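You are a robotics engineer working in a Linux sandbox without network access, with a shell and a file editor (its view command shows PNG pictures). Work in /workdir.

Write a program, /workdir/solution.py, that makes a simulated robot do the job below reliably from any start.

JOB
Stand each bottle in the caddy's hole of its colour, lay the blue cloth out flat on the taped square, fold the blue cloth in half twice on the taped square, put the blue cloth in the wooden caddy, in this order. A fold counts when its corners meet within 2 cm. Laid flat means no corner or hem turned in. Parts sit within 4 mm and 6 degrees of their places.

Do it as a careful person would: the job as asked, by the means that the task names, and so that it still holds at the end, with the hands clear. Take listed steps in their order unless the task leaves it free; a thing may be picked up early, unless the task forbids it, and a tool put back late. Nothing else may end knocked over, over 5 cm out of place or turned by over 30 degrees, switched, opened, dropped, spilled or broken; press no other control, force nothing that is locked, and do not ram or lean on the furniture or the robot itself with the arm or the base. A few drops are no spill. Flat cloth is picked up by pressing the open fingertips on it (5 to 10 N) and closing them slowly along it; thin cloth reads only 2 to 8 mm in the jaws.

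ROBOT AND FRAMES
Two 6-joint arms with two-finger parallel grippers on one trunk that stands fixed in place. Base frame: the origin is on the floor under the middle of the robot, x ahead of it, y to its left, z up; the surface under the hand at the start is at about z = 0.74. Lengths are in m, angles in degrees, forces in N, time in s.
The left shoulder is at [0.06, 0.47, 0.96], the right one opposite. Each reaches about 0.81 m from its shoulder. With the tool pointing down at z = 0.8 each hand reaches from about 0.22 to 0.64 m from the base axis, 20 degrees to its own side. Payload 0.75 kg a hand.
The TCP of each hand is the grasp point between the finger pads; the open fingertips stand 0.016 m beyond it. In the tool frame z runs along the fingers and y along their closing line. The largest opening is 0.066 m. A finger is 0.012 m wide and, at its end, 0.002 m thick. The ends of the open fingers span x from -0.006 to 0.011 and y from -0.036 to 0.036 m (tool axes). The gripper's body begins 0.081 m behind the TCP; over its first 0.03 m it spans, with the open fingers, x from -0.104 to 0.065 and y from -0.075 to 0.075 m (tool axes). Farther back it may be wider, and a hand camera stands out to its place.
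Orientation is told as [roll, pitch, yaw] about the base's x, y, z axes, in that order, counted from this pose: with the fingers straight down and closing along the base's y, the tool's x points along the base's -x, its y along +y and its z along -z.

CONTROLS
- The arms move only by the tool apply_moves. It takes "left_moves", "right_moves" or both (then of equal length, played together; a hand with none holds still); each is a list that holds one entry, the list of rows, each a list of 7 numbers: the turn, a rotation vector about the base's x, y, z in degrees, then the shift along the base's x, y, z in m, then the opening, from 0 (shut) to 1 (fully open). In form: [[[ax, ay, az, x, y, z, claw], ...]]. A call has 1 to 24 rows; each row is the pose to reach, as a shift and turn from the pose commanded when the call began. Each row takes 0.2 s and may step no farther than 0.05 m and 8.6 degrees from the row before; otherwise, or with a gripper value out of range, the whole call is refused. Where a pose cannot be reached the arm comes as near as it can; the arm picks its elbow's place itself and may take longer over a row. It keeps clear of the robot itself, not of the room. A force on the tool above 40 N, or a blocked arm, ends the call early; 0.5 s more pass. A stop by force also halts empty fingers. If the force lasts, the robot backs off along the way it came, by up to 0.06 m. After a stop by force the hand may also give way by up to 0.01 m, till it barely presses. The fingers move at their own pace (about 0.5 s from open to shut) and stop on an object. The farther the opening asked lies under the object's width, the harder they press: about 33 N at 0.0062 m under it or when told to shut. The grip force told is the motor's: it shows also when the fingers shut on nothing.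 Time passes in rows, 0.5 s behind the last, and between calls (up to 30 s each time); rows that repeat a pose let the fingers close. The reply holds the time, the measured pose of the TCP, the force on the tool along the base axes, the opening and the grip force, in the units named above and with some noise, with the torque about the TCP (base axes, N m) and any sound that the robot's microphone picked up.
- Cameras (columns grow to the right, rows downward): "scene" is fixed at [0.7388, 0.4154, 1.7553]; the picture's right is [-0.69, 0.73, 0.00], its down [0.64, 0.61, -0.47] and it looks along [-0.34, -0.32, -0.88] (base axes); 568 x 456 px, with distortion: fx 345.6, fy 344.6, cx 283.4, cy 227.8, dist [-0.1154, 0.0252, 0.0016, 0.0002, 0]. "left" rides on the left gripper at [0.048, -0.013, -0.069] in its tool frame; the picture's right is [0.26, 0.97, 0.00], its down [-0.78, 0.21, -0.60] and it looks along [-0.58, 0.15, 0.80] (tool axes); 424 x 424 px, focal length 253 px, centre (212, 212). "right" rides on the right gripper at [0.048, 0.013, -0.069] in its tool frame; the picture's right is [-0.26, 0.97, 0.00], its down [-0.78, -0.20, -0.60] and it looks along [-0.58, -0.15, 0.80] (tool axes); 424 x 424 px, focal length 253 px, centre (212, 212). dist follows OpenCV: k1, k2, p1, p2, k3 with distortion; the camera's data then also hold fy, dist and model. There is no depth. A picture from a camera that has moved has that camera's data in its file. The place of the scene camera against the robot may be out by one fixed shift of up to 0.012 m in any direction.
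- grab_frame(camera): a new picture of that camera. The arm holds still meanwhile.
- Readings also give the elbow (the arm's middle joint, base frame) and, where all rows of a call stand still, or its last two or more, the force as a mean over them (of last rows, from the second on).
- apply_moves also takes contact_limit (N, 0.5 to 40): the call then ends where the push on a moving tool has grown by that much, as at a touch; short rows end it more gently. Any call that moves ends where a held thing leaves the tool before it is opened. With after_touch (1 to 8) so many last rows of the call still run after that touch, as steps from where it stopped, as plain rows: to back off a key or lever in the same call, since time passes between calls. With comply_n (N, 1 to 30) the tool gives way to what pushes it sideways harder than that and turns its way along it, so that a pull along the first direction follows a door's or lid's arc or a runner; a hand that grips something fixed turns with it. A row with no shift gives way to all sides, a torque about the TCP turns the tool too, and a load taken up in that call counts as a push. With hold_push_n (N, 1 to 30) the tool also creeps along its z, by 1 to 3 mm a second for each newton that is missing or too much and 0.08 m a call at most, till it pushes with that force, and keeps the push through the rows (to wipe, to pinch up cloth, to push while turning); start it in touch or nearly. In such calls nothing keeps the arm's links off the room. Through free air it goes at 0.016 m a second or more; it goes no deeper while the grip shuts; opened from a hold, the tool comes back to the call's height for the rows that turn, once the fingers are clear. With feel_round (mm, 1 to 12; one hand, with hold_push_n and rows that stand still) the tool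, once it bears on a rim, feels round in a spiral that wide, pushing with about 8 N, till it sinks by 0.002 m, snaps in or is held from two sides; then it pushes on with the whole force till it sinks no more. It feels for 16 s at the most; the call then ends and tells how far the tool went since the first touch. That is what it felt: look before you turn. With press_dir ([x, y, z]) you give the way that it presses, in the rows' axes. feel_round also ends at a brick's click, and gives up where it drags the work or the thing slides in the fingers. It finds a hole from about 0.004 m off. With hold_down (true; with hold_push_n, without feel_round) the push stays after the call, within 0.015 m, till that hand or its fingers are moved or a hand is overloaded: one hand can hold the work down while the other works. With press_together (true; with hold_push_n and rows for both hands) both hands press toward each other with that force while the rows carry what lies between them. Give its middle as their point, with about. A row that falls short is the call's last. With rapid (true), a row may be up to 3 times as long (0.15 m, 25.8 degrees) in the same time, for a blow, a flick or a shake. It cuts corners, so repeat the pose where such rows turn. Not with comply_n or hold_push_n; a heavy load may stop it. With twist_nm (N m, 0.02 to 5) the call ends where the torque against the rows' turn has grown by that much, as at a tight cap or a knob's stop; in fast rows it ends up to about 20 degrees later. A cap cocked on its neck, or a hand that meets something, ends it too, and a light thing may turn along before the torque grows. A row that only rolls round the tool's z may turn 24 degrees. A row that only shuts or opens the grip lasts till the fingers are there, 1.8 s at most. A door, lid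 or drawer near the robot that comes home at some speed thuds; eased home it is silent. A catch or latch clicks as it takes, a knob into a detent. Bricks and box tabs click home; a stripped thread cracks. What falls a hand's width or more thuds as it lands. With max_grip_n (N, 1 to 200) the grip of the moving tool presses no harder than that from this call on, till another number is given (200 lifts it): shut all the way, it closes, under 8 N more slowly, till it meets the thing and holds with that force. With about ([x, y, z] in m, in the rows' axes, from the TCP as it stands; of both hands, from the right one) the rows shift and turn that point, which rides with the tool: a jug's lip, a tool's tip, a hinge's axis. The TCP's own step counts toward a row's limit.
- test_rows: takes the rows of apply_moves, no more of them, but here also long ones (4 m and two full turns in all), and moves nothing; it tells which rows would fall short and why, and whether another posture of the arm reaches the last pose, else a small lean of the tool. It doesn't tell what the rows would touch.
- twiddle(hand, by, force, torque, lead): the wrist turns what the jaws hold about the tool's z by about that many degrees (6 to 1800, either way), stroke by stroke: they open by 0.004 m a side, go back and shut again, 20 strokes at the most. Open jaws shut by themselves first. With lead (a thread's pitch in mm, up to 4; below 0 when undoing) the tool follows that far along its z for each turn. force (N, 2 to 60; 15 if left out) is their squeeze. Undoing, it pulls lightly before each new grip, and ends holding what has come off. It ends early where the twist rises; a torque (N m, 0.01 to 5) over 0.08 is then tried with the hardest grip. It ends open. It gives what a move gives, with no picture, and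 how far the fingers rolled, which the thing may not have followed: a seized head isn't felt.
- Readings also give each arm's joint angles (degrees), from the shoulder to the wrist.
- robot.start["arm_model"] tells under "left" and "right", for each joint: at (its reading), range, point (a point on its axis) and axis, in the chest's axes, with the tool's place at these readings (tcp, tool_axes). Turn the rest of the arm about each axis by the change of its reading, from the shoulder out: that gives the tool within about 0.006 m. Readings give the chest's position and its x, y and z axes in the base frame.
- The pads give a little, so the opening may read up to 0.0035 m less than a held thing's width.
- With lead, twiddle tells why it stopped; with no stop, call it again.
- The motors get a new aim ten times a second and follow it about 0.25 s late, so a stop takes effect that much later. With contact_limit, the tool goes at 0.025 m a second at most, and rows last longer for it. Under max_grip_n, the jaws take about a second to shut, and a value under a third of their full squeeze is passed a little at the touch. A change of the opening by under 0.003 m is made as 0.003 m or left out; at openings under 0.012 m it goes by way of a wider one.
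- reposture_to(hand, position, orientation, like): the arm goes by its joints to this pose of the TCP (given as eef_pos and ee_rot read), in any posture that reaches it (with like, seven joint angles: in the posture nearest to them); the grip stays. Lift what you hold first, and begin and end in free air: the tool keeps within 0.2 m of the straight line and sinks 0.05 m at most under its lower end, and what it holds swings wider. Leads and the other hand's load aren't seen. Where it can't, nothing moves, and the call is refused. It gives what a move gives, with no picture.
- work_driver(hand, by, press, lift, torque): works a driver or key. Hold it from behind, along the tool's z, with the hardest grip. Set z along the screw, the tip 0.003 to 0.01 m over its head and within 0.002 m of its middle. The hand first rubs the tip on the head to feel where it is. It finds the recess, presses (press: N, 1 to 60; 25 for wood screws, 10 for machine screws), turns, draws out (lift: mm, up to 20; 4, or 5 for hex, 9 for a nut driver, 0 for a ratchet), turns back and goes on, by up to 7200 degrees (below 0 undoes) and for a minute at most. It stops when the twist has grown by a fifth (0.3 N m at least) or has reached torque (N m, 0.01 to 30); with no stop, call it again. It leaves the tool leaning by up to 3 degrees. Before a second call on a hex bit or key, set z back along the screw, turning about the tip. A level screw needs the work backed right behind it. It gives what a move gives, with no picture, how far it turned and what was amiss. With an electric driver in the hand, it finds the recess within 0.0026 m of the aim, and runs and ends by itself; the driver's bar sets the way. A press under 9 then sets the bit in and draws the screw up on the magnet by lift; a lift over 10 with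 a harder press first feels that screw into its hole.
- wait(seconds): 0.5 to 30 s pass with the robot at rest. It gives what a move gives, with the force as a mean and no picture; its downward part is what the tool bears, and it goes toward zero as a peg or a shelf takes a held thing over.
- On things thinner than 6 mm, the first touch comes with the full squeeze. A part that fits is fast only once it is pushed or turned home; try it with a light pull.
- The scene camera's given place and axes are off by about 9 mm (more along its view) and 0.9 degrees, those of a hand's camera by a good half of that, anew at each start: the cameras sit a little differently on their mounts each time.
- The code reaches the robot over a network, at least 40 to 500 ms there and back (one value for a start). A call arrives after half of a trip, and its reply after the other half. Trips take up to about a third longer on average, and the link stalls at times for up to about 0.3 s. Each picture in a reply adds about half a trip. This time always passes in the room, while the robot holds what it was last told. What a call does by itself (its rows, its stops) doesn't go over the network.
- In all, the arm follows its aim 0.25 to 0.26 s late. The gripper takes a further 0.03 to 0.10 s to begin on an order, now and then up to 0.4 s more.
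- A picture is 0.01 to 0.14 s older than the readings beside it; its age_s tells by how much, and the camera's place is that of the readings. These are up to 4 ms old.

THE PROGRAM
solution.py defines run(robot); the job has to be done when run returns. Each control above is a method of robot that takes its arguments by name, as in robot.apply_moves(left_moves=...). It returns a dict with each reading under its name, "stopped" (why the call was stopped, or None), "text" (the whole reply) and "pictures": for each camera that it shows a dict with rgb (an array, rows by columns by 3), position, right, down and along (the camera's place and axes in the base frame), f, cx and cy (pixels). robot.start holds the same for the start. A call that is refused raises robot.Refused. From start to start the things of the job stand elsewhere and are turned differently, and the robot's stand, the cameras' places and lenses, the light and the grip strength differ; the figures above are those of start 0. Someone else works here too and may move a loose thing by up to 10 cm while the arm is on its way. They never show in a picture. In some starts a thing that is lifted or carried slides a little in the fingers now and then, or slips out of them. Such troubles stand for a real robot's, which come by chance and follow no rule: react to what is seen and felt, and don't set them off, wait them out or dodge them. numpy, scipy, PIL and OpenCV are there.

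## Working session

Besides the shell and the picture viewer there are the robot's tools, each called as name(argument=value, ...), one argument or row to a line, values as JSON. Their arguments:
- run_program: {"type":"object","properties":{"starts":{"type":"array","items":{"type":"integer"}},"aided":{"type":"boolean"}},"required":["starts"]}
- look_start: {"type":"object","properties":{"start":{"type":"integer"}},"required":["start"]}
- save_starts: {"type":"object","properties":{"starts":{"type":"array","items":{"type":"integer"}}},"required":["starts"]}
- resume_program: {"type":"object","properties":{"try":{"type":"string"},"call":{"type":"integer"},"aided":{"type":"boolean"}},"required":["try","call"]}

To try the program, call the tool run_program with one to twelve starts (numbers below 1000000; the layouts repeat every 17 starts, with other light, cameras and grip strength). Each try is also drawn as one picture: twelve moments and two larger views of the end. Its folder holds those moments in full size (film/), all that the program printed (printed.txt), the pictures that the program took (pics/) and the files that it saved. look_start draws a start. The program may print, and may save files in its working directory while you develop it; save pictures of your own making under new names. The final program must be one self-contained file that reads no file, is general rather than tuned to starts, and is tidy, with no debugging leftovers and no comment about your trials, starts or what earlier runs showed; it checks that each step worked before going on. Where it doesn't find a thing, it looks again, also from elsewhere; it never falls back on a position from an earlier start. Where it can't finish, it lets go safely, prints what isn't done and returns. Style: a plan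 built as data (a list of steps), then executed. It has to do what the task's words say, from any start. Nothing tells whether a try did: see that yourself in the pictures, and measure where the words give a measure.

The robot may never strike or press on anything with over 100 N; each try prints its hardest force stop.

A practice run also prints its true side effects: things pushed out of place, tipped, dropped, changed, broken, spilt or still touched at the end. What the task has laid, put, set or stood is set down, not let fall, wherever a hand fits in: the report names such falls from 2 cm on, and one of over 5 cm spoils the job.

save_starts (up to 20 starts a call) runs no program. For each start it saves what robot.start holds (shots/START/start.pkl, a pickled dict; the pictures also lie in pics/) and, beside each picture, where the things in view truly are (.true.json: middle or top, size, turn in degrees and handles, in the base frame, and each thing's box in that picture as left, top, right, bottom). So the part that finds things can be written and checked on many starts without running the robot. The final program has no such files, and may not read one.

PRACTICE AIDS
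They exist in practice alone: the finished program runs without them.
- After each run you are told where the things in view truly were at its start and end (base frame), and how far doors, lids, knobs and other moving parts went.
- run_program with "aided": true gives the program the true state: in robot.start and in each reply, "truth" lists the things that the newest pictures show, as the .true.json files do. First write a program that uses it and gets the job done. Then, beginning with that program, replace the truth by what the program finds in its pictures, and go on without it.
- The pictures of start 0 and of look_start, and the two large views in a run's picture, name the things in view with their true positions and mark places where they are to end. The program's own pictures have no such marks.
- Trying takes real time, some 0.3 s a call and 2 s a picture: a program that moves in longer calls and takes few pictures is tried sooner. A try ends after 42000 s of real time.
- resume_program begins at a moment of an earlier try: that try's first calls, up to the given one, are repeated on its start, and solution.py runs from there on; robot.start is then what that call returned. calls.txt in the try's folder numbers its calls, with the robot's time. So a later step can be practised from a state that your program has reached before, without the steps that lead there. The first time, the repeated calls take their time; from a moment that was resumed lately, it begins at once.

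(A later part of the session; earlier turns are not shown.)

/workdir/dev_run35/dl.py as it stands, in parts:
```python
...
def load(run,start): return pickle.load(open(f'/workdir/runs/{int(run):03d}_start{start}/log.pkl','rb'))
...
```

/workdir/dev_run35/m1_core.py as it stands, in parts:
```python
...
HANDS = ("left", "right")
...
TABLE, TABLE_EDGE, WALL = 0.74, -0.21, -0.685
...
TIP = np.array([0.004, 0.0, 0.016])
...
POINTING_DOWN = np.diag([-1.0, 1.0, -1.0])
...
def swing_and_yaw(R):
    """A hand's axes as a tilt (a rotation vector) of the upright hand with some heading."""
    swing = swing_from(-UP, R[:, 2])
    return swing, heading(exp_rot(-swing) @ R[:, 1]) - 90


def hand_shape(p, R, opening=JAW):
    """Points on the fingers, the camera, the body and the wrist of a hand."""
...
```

```bash
cd /workdir/dev; sed -n 380,720p m1_core.py
```

```text
        self.claw = min(1.0, self.opening / JAW)
        self.resume()

    @property
    def errors(self):
        return self.calibration.errors[self.share]

    @property
    def shoulder(self):
        origin, axes = self.calibration.stand()
        return origin + axes @ (self.pivots[1] + self.errors[6:9])

    def forward(self, q):
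        """The TCP's place, axes and Jacobian as the motors tell them."""
        turns = exp_rot(self.axes * np.radians(q - self.zero)[:, None])
        R, shift, pivots, axes = np.eye(3), np.zeros(3), [], []
        for turn, pivot, axis in zip(turns, self.pivots, self.axes):
            pivots.append(R @ pivot + shift)
            axes.append(R @ axis)
            R = R @ turn
            shift = pivots[-1] - R @ pivot
        p = R @ self.home[0] + shift
        return p, R @ self.home[1], np.vstack([np.cross(axes, p - np.array(pivots)).T, np.array(axes).T])

    def inverse(self, p, R, q):
        """Joint angles near q for that TCP pose, and by how much they miss it."""
        weight = np.array([1, 1, 1, 0.2, 0.2, 0.2])
        for _ in range(40):
            p_now, R_now, jacobian = self.forward(q)
            miss = np.r_[p - p_now, log_rot(R @ R_now.T)] * weight
            if np.linalg.norm(miss) < 1e-4:
                break
            jacobian = jacobian * weight[:, None]
            step = np.degrees(np.linalg.solve(jacobian.T @ jacobian + 2e-5 * np.eye(6), jacobian.T @ miss))
            q = np.clip(q + step * min(1.0, 15 / np.abs(step).max()), *self.limits)
        return q, float(np.linalg.norm(miss))

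    def true_tcp(self, q):
        p, R = self.forward(q + np.degrees(self.errors[:6]))[:2]
        origin, axes = self.calibration.stand()
        return origin + axes @ (p + self.errors[6:9]), axes @ R

    def pose(self, q=None):
        """Where the fingertips truly are."""
        p, R = self.true_tcp(self.q if q is None else q)
        return p + R @ TIP, R

    def solve(self, p, R, q=None):
        """The motor readings (near q) that bring the fingertips to that pose, and by how much they miss it."""
        facing, offsets = self.facing(p), np.degrees(self.errors[:6])
        usual = np.array([-self.side * facing, 30, 75, 0, 70, self.side * wrap(swing_and_yaw(R)[1] - facing)])
        origin, axes = self.calibration.stand()
        goal = (p - R @ TIP - origin) @ axes - self.errors[6:9], axes.T @ R
        best = self.inverse(*goal, usual if q is None else q + offsets)
        if q is not None and best[1] > 0.003:
            best = min(best, self.inverse(*goal, usual), key=lambda found: found[1])
        return best[0] - offsets, best[1]

    def overreach(self, p, R):
        return dist(p + R @ self.wrist, self.shoulder) - SPAN

    def eased(self, p, R):
        """The axes R, tilted outward just as far as the arm's length needs."""
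        across = np.r_[along(self.facing(p) - 90), 0]

        def excess(angle):
            return self.overreach(p, exp_rot(across * angle) @ R)

        if excess(0.0) <= 0:
            return R
        return exp_rot(across * (brentq(excess, 0.0, 1.0, xtol=1e-4) if excess(1.0) < 0 else 1.0)) @ R

    def facing(self, p):
        return heading(np.asarray(p)[:2] - self.shoulder[:2])

    def yaw_of(self, p, R):
        """The hand's heading, counted so that it never passes the wrist's end."""
        return self.facing(p) + wrap(swing_and_yaw(R)[1] - self.facing(p))

    def reaches(self, p, R):
        """Whether the pose is reached clear of the joints' ends and of the stretched postures."""
        if self.overreach(p, R) > -0.004:
            return False
        q, miss = self.solve(p, R)
        margin = np.array([5, 4, 4, 5, 4, 10])
        return miss < 0.001 and q[4] > 12 and (q > self.limits[0] + margin).all() and (q < self.limits[1] - margin).all()

    def read(self, reply):
        turn = Rotation.from_euler("xyz", reply[self.name + "_ee_rot"], degrees=True).as_matrix()
        rounded = np.array(reply[self.name + "_joint angles"])[JOINTS]
        q, miss = self.inverse(np.array(reply[self.name + "_eef_pos"]), turn @ POINTING_DOWN, rounded)
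        self.q = q if np.abs(q - rounded).max() < 1.0 else rounded
        self.opening, self.grip = reply[self.name + "_opening"], reply[self.name + "_grip_force"]
        self.force = np.array(reply[self.name + "_force"])

    def resume(self):
        """Takes the present posture as the one that was asked for."""
        self.wanted, self.drag, self.push = self.q.copy(), np.zeros(6), np.zeros(3)
        self.told = self.forward(self.q + SAG)[:2]
        self.aim = self.pose()

    def order(self, p, R, push):
        """The TCP pose to command for a fingertip pose, allowing for sag, friction and a push."""
        q = self.solve(p, self.eased(p, R), self.wanted)[0]
        self.drag = np.clip(self.drag + (q - self.wanted) / 0.08, -1, 1)
        self.wanted, self.aim, self.push = q, (p, R), push
        give = self.forward(q)[2][:3].T @ push / STIFFNESS
        return self.forward(np.clip(q + SAG + FRICTION * self.drag + give, *(self.limits + [[0.5], [-0.5]])))[:2]

    def learn_offset(self):
        """In free air, what the arm is off by shows where its command truly lies."""
        found = self.wanted + 0.9 * (self.q - self.wanted)
        (p, R), (p_wanted, R_wanted) = self.forward(found)[:2], self.forward(self.wanted)[:2]
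        self.told, self.wanted = (self.told[0] + p - p_wanted, R @ R_wanted.T @ self.told[1]), found

    def camera(self):
        p, R = self.true_tcp(self.q)
        return p + R @ (self.mount[0] + self.errors[9:12]), R @ exp_rot(self.errors[12:]) @ self.mount[1]

    def tips_in_picture(self, view, points=TIP_CORNERS):
        local = (points * [1, self.side, 1] - self.mount[0] - self.errors[9:12]) @ exp_rot(self.errors[12:]) @ self.mount[1]
        return local[:, :2] / local[:, 2:] * view.focal + view.centre


def between(a, b, shares, turn=None):
    """Waypoints (p, R, claw, push) on the straight way from a to b; the hand turns the short way or by turn."""
    (swing, yaw), (last_swing, last_yaw) = swing_and_yaw(a[1]), swing_and_yaw(b[1])
    turn = wrap(last_yaw - yaw) if turn is None else turn
    return [(a[0] + (b[0] - a[0]) * s, exp_rot(swing + (last_swing - swing) * s) @ tool(yaw + turn * s),
             a[2] + (b[2] - a[2]) * s, a[3] + (b[3] - a[3]) * s) for s in shares]


def to(p=None, R=None, claw=None, press=0.0):
    """A goal for one hand; what is left out stays as it is. press: its push on the table, in N."""
    return None if p is None else np.asarray(p, float), R, claw, -press * UP


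def leg(step=0.042, rows=1, **goals):
    """A straight stretch for the named hands, in at least that many rows of at most that step."""
    return goals, step, rows


def resting(hand):
    return to([-0.12, SIDE[hand] * 0.42, TABLE + 0.32], tool(-SIDE[hand] * 45), 1.0)


class Rig:
    """The robot with both its arms and its cameras."""

    def __init__(self, robot):
        self.robot = robot
        self.calibration = Calibration()
        self.arms = {hand: Arm(hand, robot.start, self.calibration) for hand in HANDS}
        self.square_found, self.moves, self.time = False, 0, 0.0

    def route(self, legs):
        hands = [hand for hand in HANDS if any(hand in goals for goals, _, _ in legs)]
        now = {h: (*self.arms[h].aim, self.arms[h].claw, self.arms[h].push) for h in hands}
        paths = {h: [] for h in hands}
        for goals, step, rows in legs:
            ends = {h: tuple(old if new is None else new for old, new in zip(now[h], goals.get(h, now[h])))
                    for h in hands}
            turns = {h: self.arms[h].yaw_of(*ends[h][:2]) - self.arms[h].yaw_of(*now[h][:2]) for h in hands}
            for h in hands:
                angle = max(abs(turns[h]), turn_between(ends[h][1], now[h][1]))
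                rows = max(rows, dist(ends[h][0], now[h][0]) / step, angle / 7.4)
            rows = int(np.ceil(rows))
            for h in hands:
                paths[h] += between(now[h], ends[h], np.arange(1, rows + 1) / rows, turns[h])
            now = ends
        return paths

    def commands(self, paths):
        """Rows {hand: (p, R, claw, 0)} of commanded poses, none farther apart than a row may step."""
        rows = [{h: (*self.arms[h].told, self.arms[h].claw, 0) for h in paths}]
        for waypoints in zip(*paths.values()):
            last = rows[-1]
            row = {h: (*self.arms[h].order(p, R, push), claw, 0) for h, (p, R, claw, push) in zip(paths, waypoints)}
            parts = max(max(dist(row[h][0], last[h][0]) / 0.0495, turn_between(row[h][1], last[h][1]) / 8.55) for h in row)
            parts = max(1, int(np.ceil(parts)))
            pieces = {h: between(last[h], row[h], np.arange(1, parts + 1) / parts) for h in row}
            rows += [{h: pieces[h][k] for h in row} for k in range(parts)]
        return rows[1:]

    def move(self, *legs, free=True, **options):
        """Plays the legs. free: the hands end in free air."""
        self.follow(self.route(legs), free, **options)

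    def follow(self, paths, free, **options):
        rows = self.commands(paths)
        self.moves += 1
        for first in range(0, len(rows), 24):
            part = rows[first:first + 24]
            moves = {}
            for hand in paths:
                p0, R0 = self.arms[hand].told
                moves[hand + "_moves"] = [[[*np.degrees(log_rot(R @ R0.T)).tolist(), *(p - p0).tolist(),
                                            float(np.clip(claw, 0, 1))] for p, R, claw, _ in (row[hand] for row in part)]]
            reply = self.robot.apply_moves(**moves, **options)
            self.time = reply["t"]
            for arm in self.arms.values():
                arm.read(reply)
            for hand in paths:
                p, R, self.arms[hand].claw, _ = part[-1][hand]
                self.arms[hand].told = (p, R)
            if reply["stopped"] or "out of reach" in reply["text"]:
                for hand in paths:
                    self.arms[hand].resume()
                raise Stopped(reply["stopped"] or "a pose is out of reach")
        for hand in paths:
            if free and not self.arms[hand].push.any():
                self.arms[hand].learn_offset()

    def come_anew(self, **goals):
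        """Comes down on the goals from a little above, so that the joints' friction acts as it did before."""
        aside = {}
        for hand, (p, R, _, _) in goals.items():
            arm = self.arms[hand]
            aside[hand] = to(*arm.pose(arm.solve(p + 0.009 * UP, arm.eased(p, R), arm.wanted)[0] + SLACK))
        self.move(leg(rows=2, **aside), leg(rows=2, **goals))

    def settle(self, hands, tolerance=0.002, upright=0.003):
        """Works off what the hands still miss their aim by."""
        for _ in range(3):
            misses = {h: self.arms[h].pose()[0] - self.arms[h].aim[0] for h in hands}
            say("      settle", {h: np.round(m * 1000, 1).tolist() for h, m in misses.items()})  #dev
            off = [h for h, miss in misses.items() if np.hypot(*miss[:2]) > tolerance or abs(miss[2]) > upright]
            if not off:
                return
            self.come_anew(**{h: to(*self.arms[h].aim) for h in off})

    def press(self, forces):
        """Presses the fingertips down from just over the table; gives for each hand the push to ask for."""
        asked = dict(forces)
        for _ in range(4):
            self.move(leg(rows=2, **{h: to(press=asked[h]) for h in forces}), leg(**{h: to(press=asked[h]) for h in forces}))
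            lacking = {h: force + FRICTION_FORCE - self.arms[h].force[2] for h, force in forces.items()}
            say("press", asked, {h: (self.arms[h].force.tolist(), round(self.arms[h].pose()[0][2] - TABLE, 4)) for h in forces})  #dev
            if all(-5 < lack < 2 for lack in lacking.values()):
                break
            asked = {h: float(np.clip(asked[h] + 0.8 * lacking[h], 1, force + 11)) for h, force in forces.items()}
        return asked

    def rest(self):
        """Lifts both hands and takes them aside."""
        if self.square_found:
            self.move(leg(**{h: to(at(arm.aim[0], max(0.2, arm.aim[0][2] - TABLE))) for h, arm in self.arms.items()}),
                      leg(**{hand: resting(hand) for hand in HANDS}))

    def is_resting(self):
        return all(dist(arm.pose()[0], resting(hand)[0]) < 0.05 for hand, arm in self.arms.items())

    def look(self, camera):
        """A new picture, its camera's pose corrected as well as is known."""
        view = View(self.robot.grab_frame(camera=camera)["pictures"][camera])
        if camera == "scene":
            origin, axes = self.calibration.stand()
            view.p, view.R = origin + axes @ view.p, axes @ view.R
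            if self.square_found:
                register(view, 0.03, 0.04)
            return view
        arm = self.arms[camera]
        if not arm.mount_known and arm.opening > JAW - 0.001:
            self.calibrate_mount(arm, view)
        view.clear = self.clear_of_fingers(arm, view)
        view.p, view.R = arm.camera()
        if self.square_found:
            arm.calibrations += self.calibrate_arm(arm, view)
        view.tool = arm.pose()  #dev
        return view

    def find_square(self, camera):
        """Looks for the taped square, from whose middle all positions are told from then on."""
        found = search_square(self.look(camera))
        if found:
            centre, yaw = found
            self.calibration.rough_stand = np.array([-centre @ along(yaw), -centre @ along(yaw + 90), -np.radians(yaw)])
            self.square_found = True
            for arm in self.arms.values():
                arm.aim = arm.pose(arm.wanted)
        return self.square_found

    def get_bearings(self):
        """Finds the taped square and calibrates both arms on it."""
        for hand in HANDS:
            self.look(hand)
        if not self.square_found and not any(self.find_square(camera) for camera in ("scene", *HANDS)):
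            self.move(leg(**{hand: to([0.3, SIDE[hand] * 0.25, TABLE + 0.35], tool(-SIDE[hand] * 70), 1.0) for hand in HANDS}))
            raise Trouble("the taped square is not to be seen")
        for place, height, yaw, lean in (((-0.08, 0.21), 0.35, -90, 10), ((0.0, 0.2), 0.24, -90, 0), ((-0.12, 0.16), 0.25, -20, 0)):
            self.move(leg(**{h: to(at(np.array(place) * [1, SIDE[h]], height), tool(SIDE[h] * yaw, lean), 1.0) for h in HANDS}),
                      leg(left=to(), right=to()))
            for hand in HANDS:
                self.look(hand)
        say("calibrated", [(a.calibrations, a.mount_known) for a in self.arms.values()], self.calibration.stand()[0])  #dev
        self.move(leg(left=resting("left")))

    def has_bearings(self):
        return all(arm.calibrations > 0 for arm in self.arms.values())

    def calibrate_mount(self, arm, view):
        """The open fingertips in the picture tell how the camera sits on the hand."""
        tips = find_fingertips(view, arm.side, arm.tips_in_picture(view))
        if tips is None:
            return
        fit, before = self.calibration, self.calibration.state()
        fit.take(lambda: (arm.tips_in_picture(view) - tips).ravel(), np.eye(8))
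        arm.mount_known = np.abs(arm.tips_in_picture(view) - tips).max() < 2.5
        if not arm.mount_known:
            fit.errors, fit.evidence, fit.information = before

    def calibrate_arm(self, arm, view):
        """The tape in the picture tells where the hand truly is; gives whether it showed well enough."""
        doubt = np.diag(np.linalg.inv(self.calibration.information))[arm.share]
        information = register(view, *((0.02, 0.08) if doubt[3:5].sum() > np.radians(1.5) ** 2 else (0.004, 0.012)))
        if information is None:
            return False
        scatter = np.diag(np.repeat([0.0007, 0.002], 3) ** 2)

        def misfit():
            p, R = arm.camera()
            return np.r_[p - view.p, log_rot(R @ view.R.T)]

        self.calibration.take(misfit, information @ np.linalg.inv(np.eye(6) + scatter @ information))
        trust = np.linalg.inv(scatter)
        change = np.linalg.solve(information + trust, trust @ misfit())
        view.p, view.R = view.p + change[:3], exp_rot(change[3:]) @ view.R
        return True

    @staticmethod
    def clear_of_fingers(arm, view):
        """One where the hand's own fingers do not hide the view."""
        clear = np.ones(view.rgb.shape[:2], np.float32)
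        for sign in (-1, 1):
            inner = arm.opening / 2 - 0.001
            section = [(0.011, 0.003, 0.017), (-0.003, 0.003, 0.017), (0.021, 0.022, -0.024), (-0.016, 0.02, -0.06)]
            points = np.array([[x, sign * (inner + y), z] for x, thick, z in section for y in (0, thick)]
                              + [[0.024, sign * (inner + 0.05), -0.03], [-0.016, sign * (inner + 0.05), -0.06]])
            hull = cv2.convexHull(np.round(arm.tips_in_picture(view, points)).astype(np.int32))
            cv2.fillConvexPoly(clear, hull, 0)
        return clear
```

```bash
cd /workdir/dev; cat t84.py; sed -n 278,290p m5_cloth.py; cat mock.py; cat o.sh q.sh; grep -n "SURVEY\|SPINE" ../runs/040_start66/out.txt | head
```

```text
from dl import *
rows=[]
for s in starts(35):
    L=load(35,s)
    for j,e in enumerate(L):
        if e['tag']=='inside':
            v=view_of(e); apex,outward=e['corner']; C=corners(e); i=int(np.argmin(np.linalg.norm(C[:,:2]-apex,axis=1)))
            sv=[x for x in L[:j] if x['tag'] in('surveyl','surveyr')][-2:]; o=Outline([view_of(x) for x in sv])
            low=Outline([v],apex,0.1)
            way=unit(apex-v.p[:2]); el=(v.p[2]-TABLE)/dist(apex,v.p[:2])
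            near=low.points[low.true_edge]
            reach=((near-apex)@outward).max()
            blunt=-o.depth(apex)
            rows.append((round((C[i,2]-TABLE)*1000),round(float((apex-C[i,:2])@outward)*1000),round(blunt*1000),round(reach*1000),round(float((reach+0.6*blunt)*el/(way@outward))*1000+2,1),round(float(way@outward),2),s))
for r in sorted(rows): print(*r,end=' | ')
        elif holding:
            middle = np.mean([places[h][:2] for h in holding], 0)
            shift = (np.clip(middle, -0.08, 0.08) - middle) * (len(holding) - 1)
            try:
                self.move(leg(0.03, **{h: to(places[h] + np.r_[shift / 2, 0]) for h in holding}),
                          leg(0.03, **{h: to(at(places[h][:2] + shift, 0.015)) for h in holding}), free=False)
            except Stopped:
                self.let_go(holding[:1])
                raise
            self.let_go(holding)

    def draw_in(self, carry, length, y, glide, tilt):
        """Lets the hanging cloth down beyond the table's edge and draws it in; the edge smooths its lower corners."""
"""dry run of solution.py on a kinematic stand-in with drawn pictures: catches exceptions, refused rows and unreachable poses"""
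import sys,pickle,os,inspect
import numpy as np, cv2
os.chdir('/workdir/tmp')
g={}; exec(compile(open('/workdir/solution.py').read(),'solution.py','exec'),g)
from scipy.spatial.transform import Rotation as Ro
start=pickle.load(open('/workdir/runs/006_start0/calls.pkl','rb'))['start']
arms={h:g['Arm'](h,start,g['Calibration']()) for h in g['HANDS']}
O=np.array([0.432,0]); at=g['at']; CIRC=g['COMPASS']
COL=dict(white=(200,200,200),violet=(90,40,130),teal=(20,140,140),black=(30,30,30))
s=0.1345
SHAPES=dict(heap=[(.12,.25),(.22,.24),(.25,.36),(.13,.38)],mid=[(-.06,-.05),(.05,-.07),(.09,.06),(-.03,.08)],kite=[(.11,.17),(-.1,.0),(-.125,-.08),(-.04,-.1)],
  fold=[(.1,.156),(-.125,.016),(.015,-.21),(.1,-.156)],skew=[(-.15,-.12),(.11,-.16),(.15,.1),(-.11,.14)],flat=[(-s-.01,-s),(s-.01,-s),(s-.01,s),(-s-.01,s)],half=[(-s-.01,-s),(-.01,-s),(-.01,s),(-s-.01,s)],quarter=[(-s-.01,-s),(-.01,-s),(-.01,0),(-s-.01,0)],
  curl=[(-s-.01,-s+.025),(-s+.015,-s),(s-.01,-s),(s-.01,s),(-s-.01,s)],tray=[(-.02,-.415),(.11,-.415),(.11,-.285),(-.02,-.285)])
def rect(c,t,w,l): return [tuple(np.array(c)+a*w/2*g['along'](-t)+b*l/2*g['along'](90-t)) for a,b in ((-1,-1),(1,-1),(1,1),(-1,1))]
SHAPES.update(halfP=rect((-.015,.02),60,.13,.27),halfQ=rect((-.055,-.022),22,.13,.27),quarter=rect((-.05,0),0,.138,.13))
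class Mock:
    class Refused(Exception): pass
    def __init__(s):
        s.start=start; s.t=0; s.cmd={h:a.told for h,a in arms.items()}; s.claw={h:1 for h in arms}; s.k=0; s.turned=False; s.held=None; s.shape='heap'; s.low=dict.fromkeys(arms,0); s.f=dict.fromkeys(arms,0)
        s.b={x['name'].split()[0]:np.r_[np.array(x['centre'][:2])-O,0] for x in start['truth'] if 'bottle' in x['name']}
    def tips(s,h): p,R=arms[h].forward(arms[h].q)[:2]; return p+R@g['TIP']-[*O,0.74]
    def reply(s,text=''):
        r=dict(t=round(s.t,1),stopped=None,text=text)
        for h,a in arms.items():
            p,R=a.forward(a.q)[:2]
            r.update({h+'_eef_pos':p,h+'_ee_rot':Ro.from_matrix(R@g['POINTING_DOWN']).as_euler('xyz',degrees=True),h+'_joint angles':np.insert(a.q,2,0),h+'_opening':max(0.033 if s.held and h=='right' else 0.0035,s.claw[h]*0.066),h+'_force':[0,0,s.f[h]],h+'_torque':[0,0,0],h+'_grip_force':10*(s.claw[h]<0.3)})
        return r
    def apply_moves(s,**k):
        text=''; stack=[f.function for f in inspect.stack(0)]
        for h,a in arms.items():
            if h+'_moves' not in k: continue
            rows=np.array(k[h+'_moves'][0]); assert len(rows)<=24; p0,R0=s.cmd[h]; p1,R1=p0,R0; n=len(rows)
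            for row in rows:
                p,R=p0+row[3:6],g['exp_rot'](np.radians(row[:3]))@R0
                f=3 if k.get('rapid') else 1
                assert g['dist'](p,p1)<=0.05*f and g['turn_between'](R,R1)<=8.6*f; p1,R1=p,R
                last=a.q; q,m=a.inverse(p,R,a.q+g['SAG']+g['FRICTION']*np.sign(0)); q=q-g['SAG']; FR=np.array([.2,1.0,.55,.15,.3,.25]); a.q=np.clip(a.q,q-FR,q+FR)
                if m>0.003: text=f'{h} out of reach {p} {q.round()}'
                if np.abs(a.q-last).max()>30*f: text=f'{h} jump {last.round()} {q.round()}'
                z=s.tips(h)[2]; s.f[h]=0
                if z<0:
                    pp,RR=a.forward(a.q)[:2]; a.q=a.inverse(pp-[0,0,z],RR,a.q)[0]; s.f[h]=3-400*z
                if h=='right':
                    t=s.tips(h)
                    if s.held and row[6]>0.6: s.b[s.held][2]=0.005; s.held=None
                    if s.held: s.b[s.held]=t-[0,0,0.046]
                    elif row[6]<0.3: s.held=next((c for c,b in s.b.items() if np.hypot(*(b-t)[:2])<0.01 and t[2]<0.07),None)
            s.cmd[h]=p,R; s.claw[h]=row[6]
        if 'trail' in stack: s.shape='kite'
        if ('release' in stack or 'let_go' in stack) and 'stand_next' not in stack:
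            for fn,shape in (('fetch','mid'),('open_up','fold'),('spread','curl' if s.shape=='fold' or s.shape=='curl' and not s.turned else 'flat'),('fold_once','halfQ'),('fold_twice','quarter'),('stow','tray')):
                if fn in stack: s.shape=shape
        if 'approach' in stack: s.turned=s.shape in ('curl','flat')
        s.t+=0.2*n+0.7; return s.reply(text)
    def wait(s,seconds): s.t+=seconds; return s.reply()
    def grab_frame(s,camera):
        s.k+=1; s.t+=0.4; pic=dict(start['pictures'][camera])
        if camera!='scene':
            a=arms[camera]; p,R=a.forward(a.q)[:2]; Rc=R@a.mount[1]
            pic.update(position=p+R@a.mount[0],right=Rc[:,0],down=Rc[:,1],along=Rc[:,2])
        v=g['View'](pic); H,W=v.rgb.shape[:2]; P=v.hit(np.stack(np.meshgrid(np.arange(W*1.),np.arange(H*1.)),-1))
        im=np.full((H,W,3),120,np.uint8); x,y=np.abs(P[...,0]-0.432),np.abs(P[...,1])
        im[(x<.17)&(y<.19)&((x>.15)|(y>.17))]=(220,215,170)
        def fill(pts,col):
            pts=np.array(pts,float).reshape(-1,3)+[*O,0]
            if ((pts-v.p)@v.R[:,2]).min()>0.01: cv2.fillConvexPoly(im,cv2.convexHull((np.clip(v.project(pts),-3000,3000)*16).astype(np.int32)),col,cv2.LINE_AA,4)
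        Q=v.hit(np.stack(np.meshgrid(np.arange(W*1.),np.arange(H*1.)),-1),0.032); im[(np.abs(Q[...,0]-0.447)<.118)&(np.abs(Q[...,1]+.35)<.118)]=(200,160,100)
        for k,c in enumerate(('black','teal','violet','white')): fill(at([-0.0675,-0.35+(k-1.5)*0.0557]+0.0235*CIRC,0.032),COL[c]); fill(at([-0.0675,-0.35+(k-1.5)*0.0557]+0.019*CIRC,0.032),(70,60,50))
        m=np.zeros((H,W),np.uint8); sh=np.array(SHAPES[s.shape])+O; ins=np.ones((H,W),bool)
        for a_,b_ in zip(sh,np.roll(sh,-1,0)): ins&=((b_-a_)[0]*(P[...,1]-a_[1])-(b_-a_)[1]*(P[...,0]-a_[0]))>0
        im[ins]=(45,80,125)
        for c,b in sorted(s.b.items(),key=lambda e:-np.linalg.norm(e[1][:2]+O-v.p[:2])):
            fill([at(b[:2]+0.017*CIRC,z) for z in (b[2] if not (0.002<b[2]<0.032 and abs(b[0]+0.0675)<0.004) else 0.032,b[2]+0.066)],COL[c]); fill([at(b[:2]+0.0105*CIRC,b[2]+z) for z in (0.077,0.089)],(245,245,245)); fill([at(b[:2]+r*CIRC,b[2]+z) for r,z in ((0.004,0.09),(0.002,0.108))],(205,205,205))
        pic['rgb']=im
        sh=np.array(SHAPES[s.shape])+O
        if s.shape=='halfQ': sh=sh[[0,0,3,3]][[0,1,2,3]]
        truth=[x if x['name']!='blue cloth' else dict(x,own_corners=at(sh).tolist()) for x in start['truth']]
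        return dict(pictures={camera:pic},truth=truth,text='')
g['run'](Mock())
#!/bin/bash
# o.sh folder [grep -v pattern]
grep -v "${2:-settle\|press}" /workdir/runs/$1/out.txt | sed -e 's/ t=[0-9.]*//; s/, /,/g; s/array//g; s/  */ /g; s/the commanded pose is now the measured one//; s/(the readings are from after the stop)//; s/lay the cloth flat on the square//' | grep -v "\['stop" | cut -c1-220
#!/bin/bash
# q.sh START FOLDER CALL 'code' : queue a job
f=/workdir/tmp/queue/s$1_$(date +%s%N).py
printf 'rig, bottles, cloth = resumed(robot, "%s", %s)\n%s\n' "$2" "$3" "$4" > $f
2:[4 t=191.7] SURVEY open 0.53 [[-162, -128, 1], [-62, 128, 1], [-60, 123, 19], [-162, -128, 4]] area 0.49 [[129, 278], -22, [8, 7, 4, 5]]
3:[4 t=191.7] SPINE [-0.114  0.002] [ 0.006 -0.046] -22 True [[-162, -128, 1], [-62, 128, 1], [-60, 123, 19], [-162, -128, 4]]
14:[29 t=237.7] SURVEY open 0.27 [[-107, 69, 2], [-98, 67, 1], [-87, 81, 1], [-101, 70, 7]] area 0.25 [[143, 134], -6, [4, 8, 13, 14]]
```

```bash
cd /workdir/dev; grep -h "not to be seen" ../runs/03[345]_*/out.txt | wc -l; grep -c "not to be seen" ../runs/03[345]_*/out.txt | grep -v ":0"; grep -c "shows no tip" ../runs/03[345]_*/out.txt | grep -v ":0"; cat ../runs/03[345]_*/out.txt | grep MISHAP | sed 's/.*MISHAP //' | cut -c1-110 | sed 's/[0-9.]\+/N/g' | sort | uniq -c | sort -rn | head -30
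```

```text
51
../runs/033_start57/out.txt:16
../runs/033_start58/out.txt:35
../runs/033_start61/out.txt:1
../runs/034_start65/out.txt:1
../runs/034_start69/out.txt:3
../runs/034_start70/out.txt:3
../runs/034_start73/out.txt:4
../runs/034_start74/out.txt:1
../runs/034_start75/out.txt:1
../runs/035_start78/out.txt:3
../runs/035_start83/out.txt:2
../runs/035_start84/out.txt:1
../runs/035_start87/out.txt:1
     64 fold the cloth in half again the fingers have not caught the cloth
     51 lay the cloth flat on the square the blue cloth is not to be seen
     32 lay the cloth flat on the square the fingers have not caught the cloth
     21 lay the cloth flat on the square the trailing cloth shows no tip to take
     14 stand each bottle in its hole the white bottle may have been moved
      9 lay the cloth flat on the square a pose is out of reach
      7 lay the cloth flat on the square the cloth's edge is not where it was
      7 lay the cloth flat on the square the cloth is not in the fingers
      3 stand each bottle in its hole the bottle has slid down in the fingers
      3 probe a pose is out of reach
      2 lay the cloth flat on the square stopped in row N (left hand): the force on the tool passed its limit at N N 
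      1 treat no iron pose
      1 stand each bottle in its hole the bottle is not in the hand
      1 stand each bottle in its hole the black bottle may have been moved
      1 put the cloth in the caddy stopped in row N (right hand): the force on the tool passed its limit at N N (the
      1 lay the cloth flat on the square stopped in row N (right hand): the force on the tool passed its limit at N 
      1 fold the cloth in half again stopped in row N (left hand): the arm was blocked (arm near the other arm); the c
      1 fold the cloth in half again a pose is out of reach
```

```bash
cd /workdir/dev; for s in 57 58; do echo == $s; ./o.sh 033_start$s | grep -n -B14 -m1 "not to be seen" | cut -c1-200; done
```

```text
== 57
345-[550] FOLD 2 [-0.118 -0.001] [ 0.001 -0.049] -22 lean -2 ridge (0.028,0.046) shift 1.0 force 16.0
346-[552] edge shift left [-0.]
347-[553] edge shift right [-0.004]
348-[558] reshut [0.0039,0.0086]
349-[559] reshut [0.0039,0.007]
350-[560] shut left lean 28 op 3.5 grip 16.6 off [ 0.5 -1.6 2.7] slid [1.7 0. ] F 19.5 6.8
351-[560] shut right lean -2 op 6.6 grip 19.4 off [-0.2 -0.3 1.4] slid [-2. 1.2] F 22.3 8.4
352-[562] hold left op 3.5 grip 15.7 corners at [119,121,121,96]
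353-[563] hold right op 4.3 grip 15.4 corners at [139,149,149,122]
354-[564] ['left hand out of reach,approached as far as the arm can: row 16 (row 16: the arm would meet the other arm; short by 0.006 m and 3.0 degrees)','right hand out of reach,approached as far as 
355-[565] ['right hand out of reach,approached as far as the arm can: row 1 (row 1: the arm would meet the other arm; short by 0.037 m and 8.0 degrees)','the right wrist leant on something,up to 22 N'
356-[565] set [[-234,57,41],[-228,38,20],[-235,60,38],[-235,42,52]] [29,4,19,29,33,23] tilt [[-19.0,-31.0],[-21.0,-1.0]]
357-[566] ['the right wrist leant on something,up to 22 N']
358-[570] SURVEY open 0.29 [[-139,-16,-739],[-196,-75,-668],[-263,-23,-664],[-195,6,-719]] area 0.0 False
359:[580] MISHAP  the blue cloth is not to be seen
== 58
194-[309] FOLD 2 [-0.104 0.027] [ 0.021 -0.041] -29 lean -8 ridge (0.028,0.046) shift 2.0 force 13.0
195-[311] edge shift left [-0.002]
196-[312] edge shift right [-0.008]
197-[318] reshut [0.0041,0.0113]
198-[319] reshut [0.0041,0.0113]
199-[320] reshut [0.0041,0.0113]
200-[320] shut left lean 22 op 4.1 grip 16.6 off [ 1.4 -1.3 2.6] slid [ 1.3 -1. ] F 17.0 3.1
201-[320] shut right lean -8 op 11.3 grip 14.4 off [-0.6 -0.5 1.4] slid [-0.5 0.9] F 17.6 7.9
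202-[322] hold left op 3.8 grip 15.7 corners at [106,116,98,88]
203-[323] hold right op 11.0 grip 14.2 corners at [148,156,142,134]
204-[324] ['left hand out of reach,approached as far as the arm can: row 16 (row 16: the arm would meet the other arm; short by 0.013 m and 6.0 degrees)','the right wrist leant on something,up to 4 N'
205-[325] ['left hand out of reach,approached as far as the arm can: row 5 (row 5: the arm would meet the other arm; short by 0.008 m and 1.0 degrees)','right hand out of reach,approached as far as th
206-[326] set [[-221,81,-22],[-246,72,-37],[-223,83,4],[-235,75,8]] [31,26,34,48,46,15] tilt [[-22.0,-22.0],[-24.0,8.0]]
207-[331] SURVEY open 0.24 [[-142,38,-732],[-231,79,-693],[-220,106,-684],[-272,95,-693]] area 0.0 False
208:[341] MISHAP  the blue cloth is not to be seen
```

```bash
cd /workdir/dev; cat > t85.py <<'E'
from dl import *
import glob,re
from scipy.spatial.transform import Rotation as Ro
ok=[];bad=[]
for f in sorted(glob.glob('/workdir/runs/03[2-9]_*/calls.pkl')+glob.glob('/workdir/runs/028_*/calls.pkl')):
    for name,k,r in pickle.load(open(f,'rb'))['calls']:
        if name!='apply_moves': continue
        for h in HANDS:
            if h+'_moves' not in k: continue
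            R=Ro.from_euler('xyz',r[h+'_ee_rot'],degrees=True).as_matrix()@POINTING_DOWN
            p=np.array(r[h+'_eef_pos'])+R@TIP
            if p[0]>0.33 or p[2]>TABLE+0.15: continue
            S=hand_shape(p,R,r[h+'_opening'])
            m=[S[S[:,2]<TABLE+z,0].min() if (S[:,2]<TABLE+z).any() else 1 for z in (0.09,0.11,0.13,0.16)]
            t=[l for l in r['text'].split('\n') if l.startswith(h+' hand out of reach')]
            rec=(np.round(m,3).tolist(),np.round(p,3).tolist(),h,np.round(R[:,2],2).tolist(),round(swing_and_yaw(R)[1]),f.split('/')[3])
            if t and 'body' in t[0]: bad.append(rec+(re.findall(r'short by [^)]*',t[0])[:1],))
            elif not t: ok.append(rec)
for b in bad: print(*b)
print(len(ok))
for i in range(4):
    print('z',i)
    for r in sorted(ok,key=lambda r:r[0][i])[:4]: print('  ',*r)
E
python3 t85.py | cut -c1-200
```

```text
[0.137, 0.137, 0.137, 0.122] [0.284, 0.01, 0.76] right [0.54, -0.01, -0.84] 36 028_start39 ['short by 0.006 m and 1.0 degrees']
[0.159, 0.152, 0.152, 0.118] [0.29, 0.109, 0.748] right [0.57, 0.03, -0.82] 8 033_start54 ['short by 0.008 m and 1.0 degrees']
[0.169, 0.129, 0.129, 0.119] [0.253, -0.027, 0.796] right [0.34, 0.28, -0.9] 53 035_start77 ['short by 0.012 m and 0.0 degrees']
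[0.169, 0.169, 0.128, 0.118] [0.251, -0.029, 0.799] right [0.33, 0.28, -0.9] 54 035_start77 ['short by 0.013 m and 0.0 degrees']
[0.168, 0.168, 0.128, 0.118] [0.252, -0.03, 0.799] right [0.34, 0.28, -0.9] 53 035_start77 ['short by 0.013 m and 0.0 degrees']
[0.166, 0.123, 0.123, 0.111] [0.249, -0.03, 0.808] right [0.4, 0.38, -0.84] 54 035_start77 ['short by 0.024 m and 0.0 degrees']
[0.172, 0.162, 0.16, 0.158] [0.245, -0.105, 0.761] right [0.09, 0.26, -0.96] 90 035_start77 ['short by 0.005 m and 0.0 degrees']
[0.162, 0.162, 0.128, 0.121] [0.242, -0.098, 0.787] right [0.21, 0.25, -0.95] 50 035_start82 ['short by 0.023 m and 0.0 degrees']
[0.162, 0.162, 0.128, 0.122] [0.242, -0.096, 0.788] right [0.2, 0.25, -0.95] 49 035_start82 ['short by 0.023 m and 0.0 degrees']
[0.163, 0.163, 0.129, 0.123] [0.243, -0.096, 0.787] right [0.2, 0.25, -0.95] 50 035_start82 ['short by 0.022 m and 0.0 degrees']
[1.0, 0.175, 0.173, 0.167] [0.182, 0.055, 0.837] left [-0.38, -0.45, -0.81] -84 035_start84 ['short by 0.006 m and 0.0 degrees']
[0.172, 0.151, 0.138, 0.138] [0.27, 0.004, 0.781] left [0.44, -0.24, -0.86] -18 036_start66 ['short by 0.005 m and 0.0 degrees']
3697
z 0
   [0.154, 0.154, 0.154, 0.142] [0.295, 0.008, 0.749] right [0.49, -0.08, -0.87] 33 028_start41
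   [0.157, 0.157, 0.151, 0.134] [0.286, 0.11, 0.75] right [0.55, 0.03, -0.83] 8 033_start54
   [0.158, 0.158, 0.151, 0.134] [0.288, 0.11, 0.753] right [0.57, 0.03, -0.82] 7 033_start54
   [0.158, 0.158, 0.152, 0.135] [0.288, 0.111, 0.748] right [0.56, 0.03, -0.83] 7 033_start54
z 1
   [0.199, 0.126, 0.125, 0.125] [0.26, -0.122, 0.741] right [0.05, -0.02, -1.0] -226 035_start77
   [0.198, 0.126, 0.125, 0.125] [0.259, -0.123, 0.74] right [0.05, -0.01, -1.0] -226 035_start77
   [0.202, 0.126, 0.124, 0.124] [0.259, -0.123, 0.74] right [0.05, -0.01, -1.0] -226 035_start77
   [0.221, 0.138, 0.138, 0.137] [0.272, -0.111, 0.757] right [0.05, -0.02, -1.0] -226 035_start77
z 2
   [0.202, 0.126, 0.124, 0.124] [0.259, -0.123, 0.74] right [0.05, -0.01, -1.0] -226 035_start77
   [0.199, 0.126, 0.125, 0.125] [0.26, -0.122, 0.741] right [0.05, -0.02, -1.0] -226 035_start77
   [0.198, 0.126, 0.125, 0.125] [0.259, -0.123, 0.74] right [0.05, -0.01, -1.0] -226 035_start77
   [0.222, 0.212, 0.138, 0.137] [0.273, -0.116, 0.761] right [0.06, -0.02, -1.0] -225 035_start77
z 3
   [0.158, 0.151, 0.151, 0.117] [0.289, 0.112, 0.747] right [0.57, 0.04, -0.82] 8 033_start54
   [0.159, 0.152, 0.152, 0.118] [0.29, 0.11, 0.748] right [0.57, 0.04, -0.82] 8 033_start54
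   [0.159, 0.152, 0.152, 0.118] [0.29, 0.109, 0.748] right [0.57, 0.02, -0.82] 7 033_start54
   [0.159, 0.152, 0.152, 0.118] [0.29, 0.11, 0.748] right [0.57, 0.03, -0.82] 8 033_start54
```

```bash
cd /workdir/dev; grep -H "from this posture" ../runs/03[3-9]_*/out.txt ../runs/040*/out.txt | cut -c1-260 | head -12; for s in 67; do grep -n -B8 -A3 -m1 "from this posture" ../runs/034_start$s/out.txt | grep -v "settle\|press" | cut -c1-220; done
```

```text
../runs/034_start67/out.txt:[241 t=454.7]     ["left hand out of reach, approached as far as the arm can: row 1 (row 1: the arm can't take that pose from this posture; short by 0.0 m and 4.0 degrees)"]
../runs/034_start68/out.txt:[337 t=549.6]     ["left hand out of reach, approached as far as the arm can: row 1 (row 1: the arm can't take that pose from this posture; short by 0.0 m and 4.0 degrees)"]
../runs/034_start74/out.txt:[288 t=464.1]     ["left hand out of reach, approached as far as the arm can: row 1 (row 1: the arm can't take that pose from this posture; short by 0.0 m and 3.0 degrees)"]
129-[218 t=420.8] DONE fold the cloth in half
131-[226 t=435.2] PROBE 0 4
134-[234 t=444.4] PROBE 1 3
137:[241 t=454.7]     ["left hand out of reach, approached as far as the arm can: row 1 (row 1: the arm can't take that pose from this posture; short by 0.0 m and 4.0 degrees)"]
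138-[241 t=454.7] MISHAP probe a pose is out of reach
139-[242 t=456.1] PROBE 2 0
```

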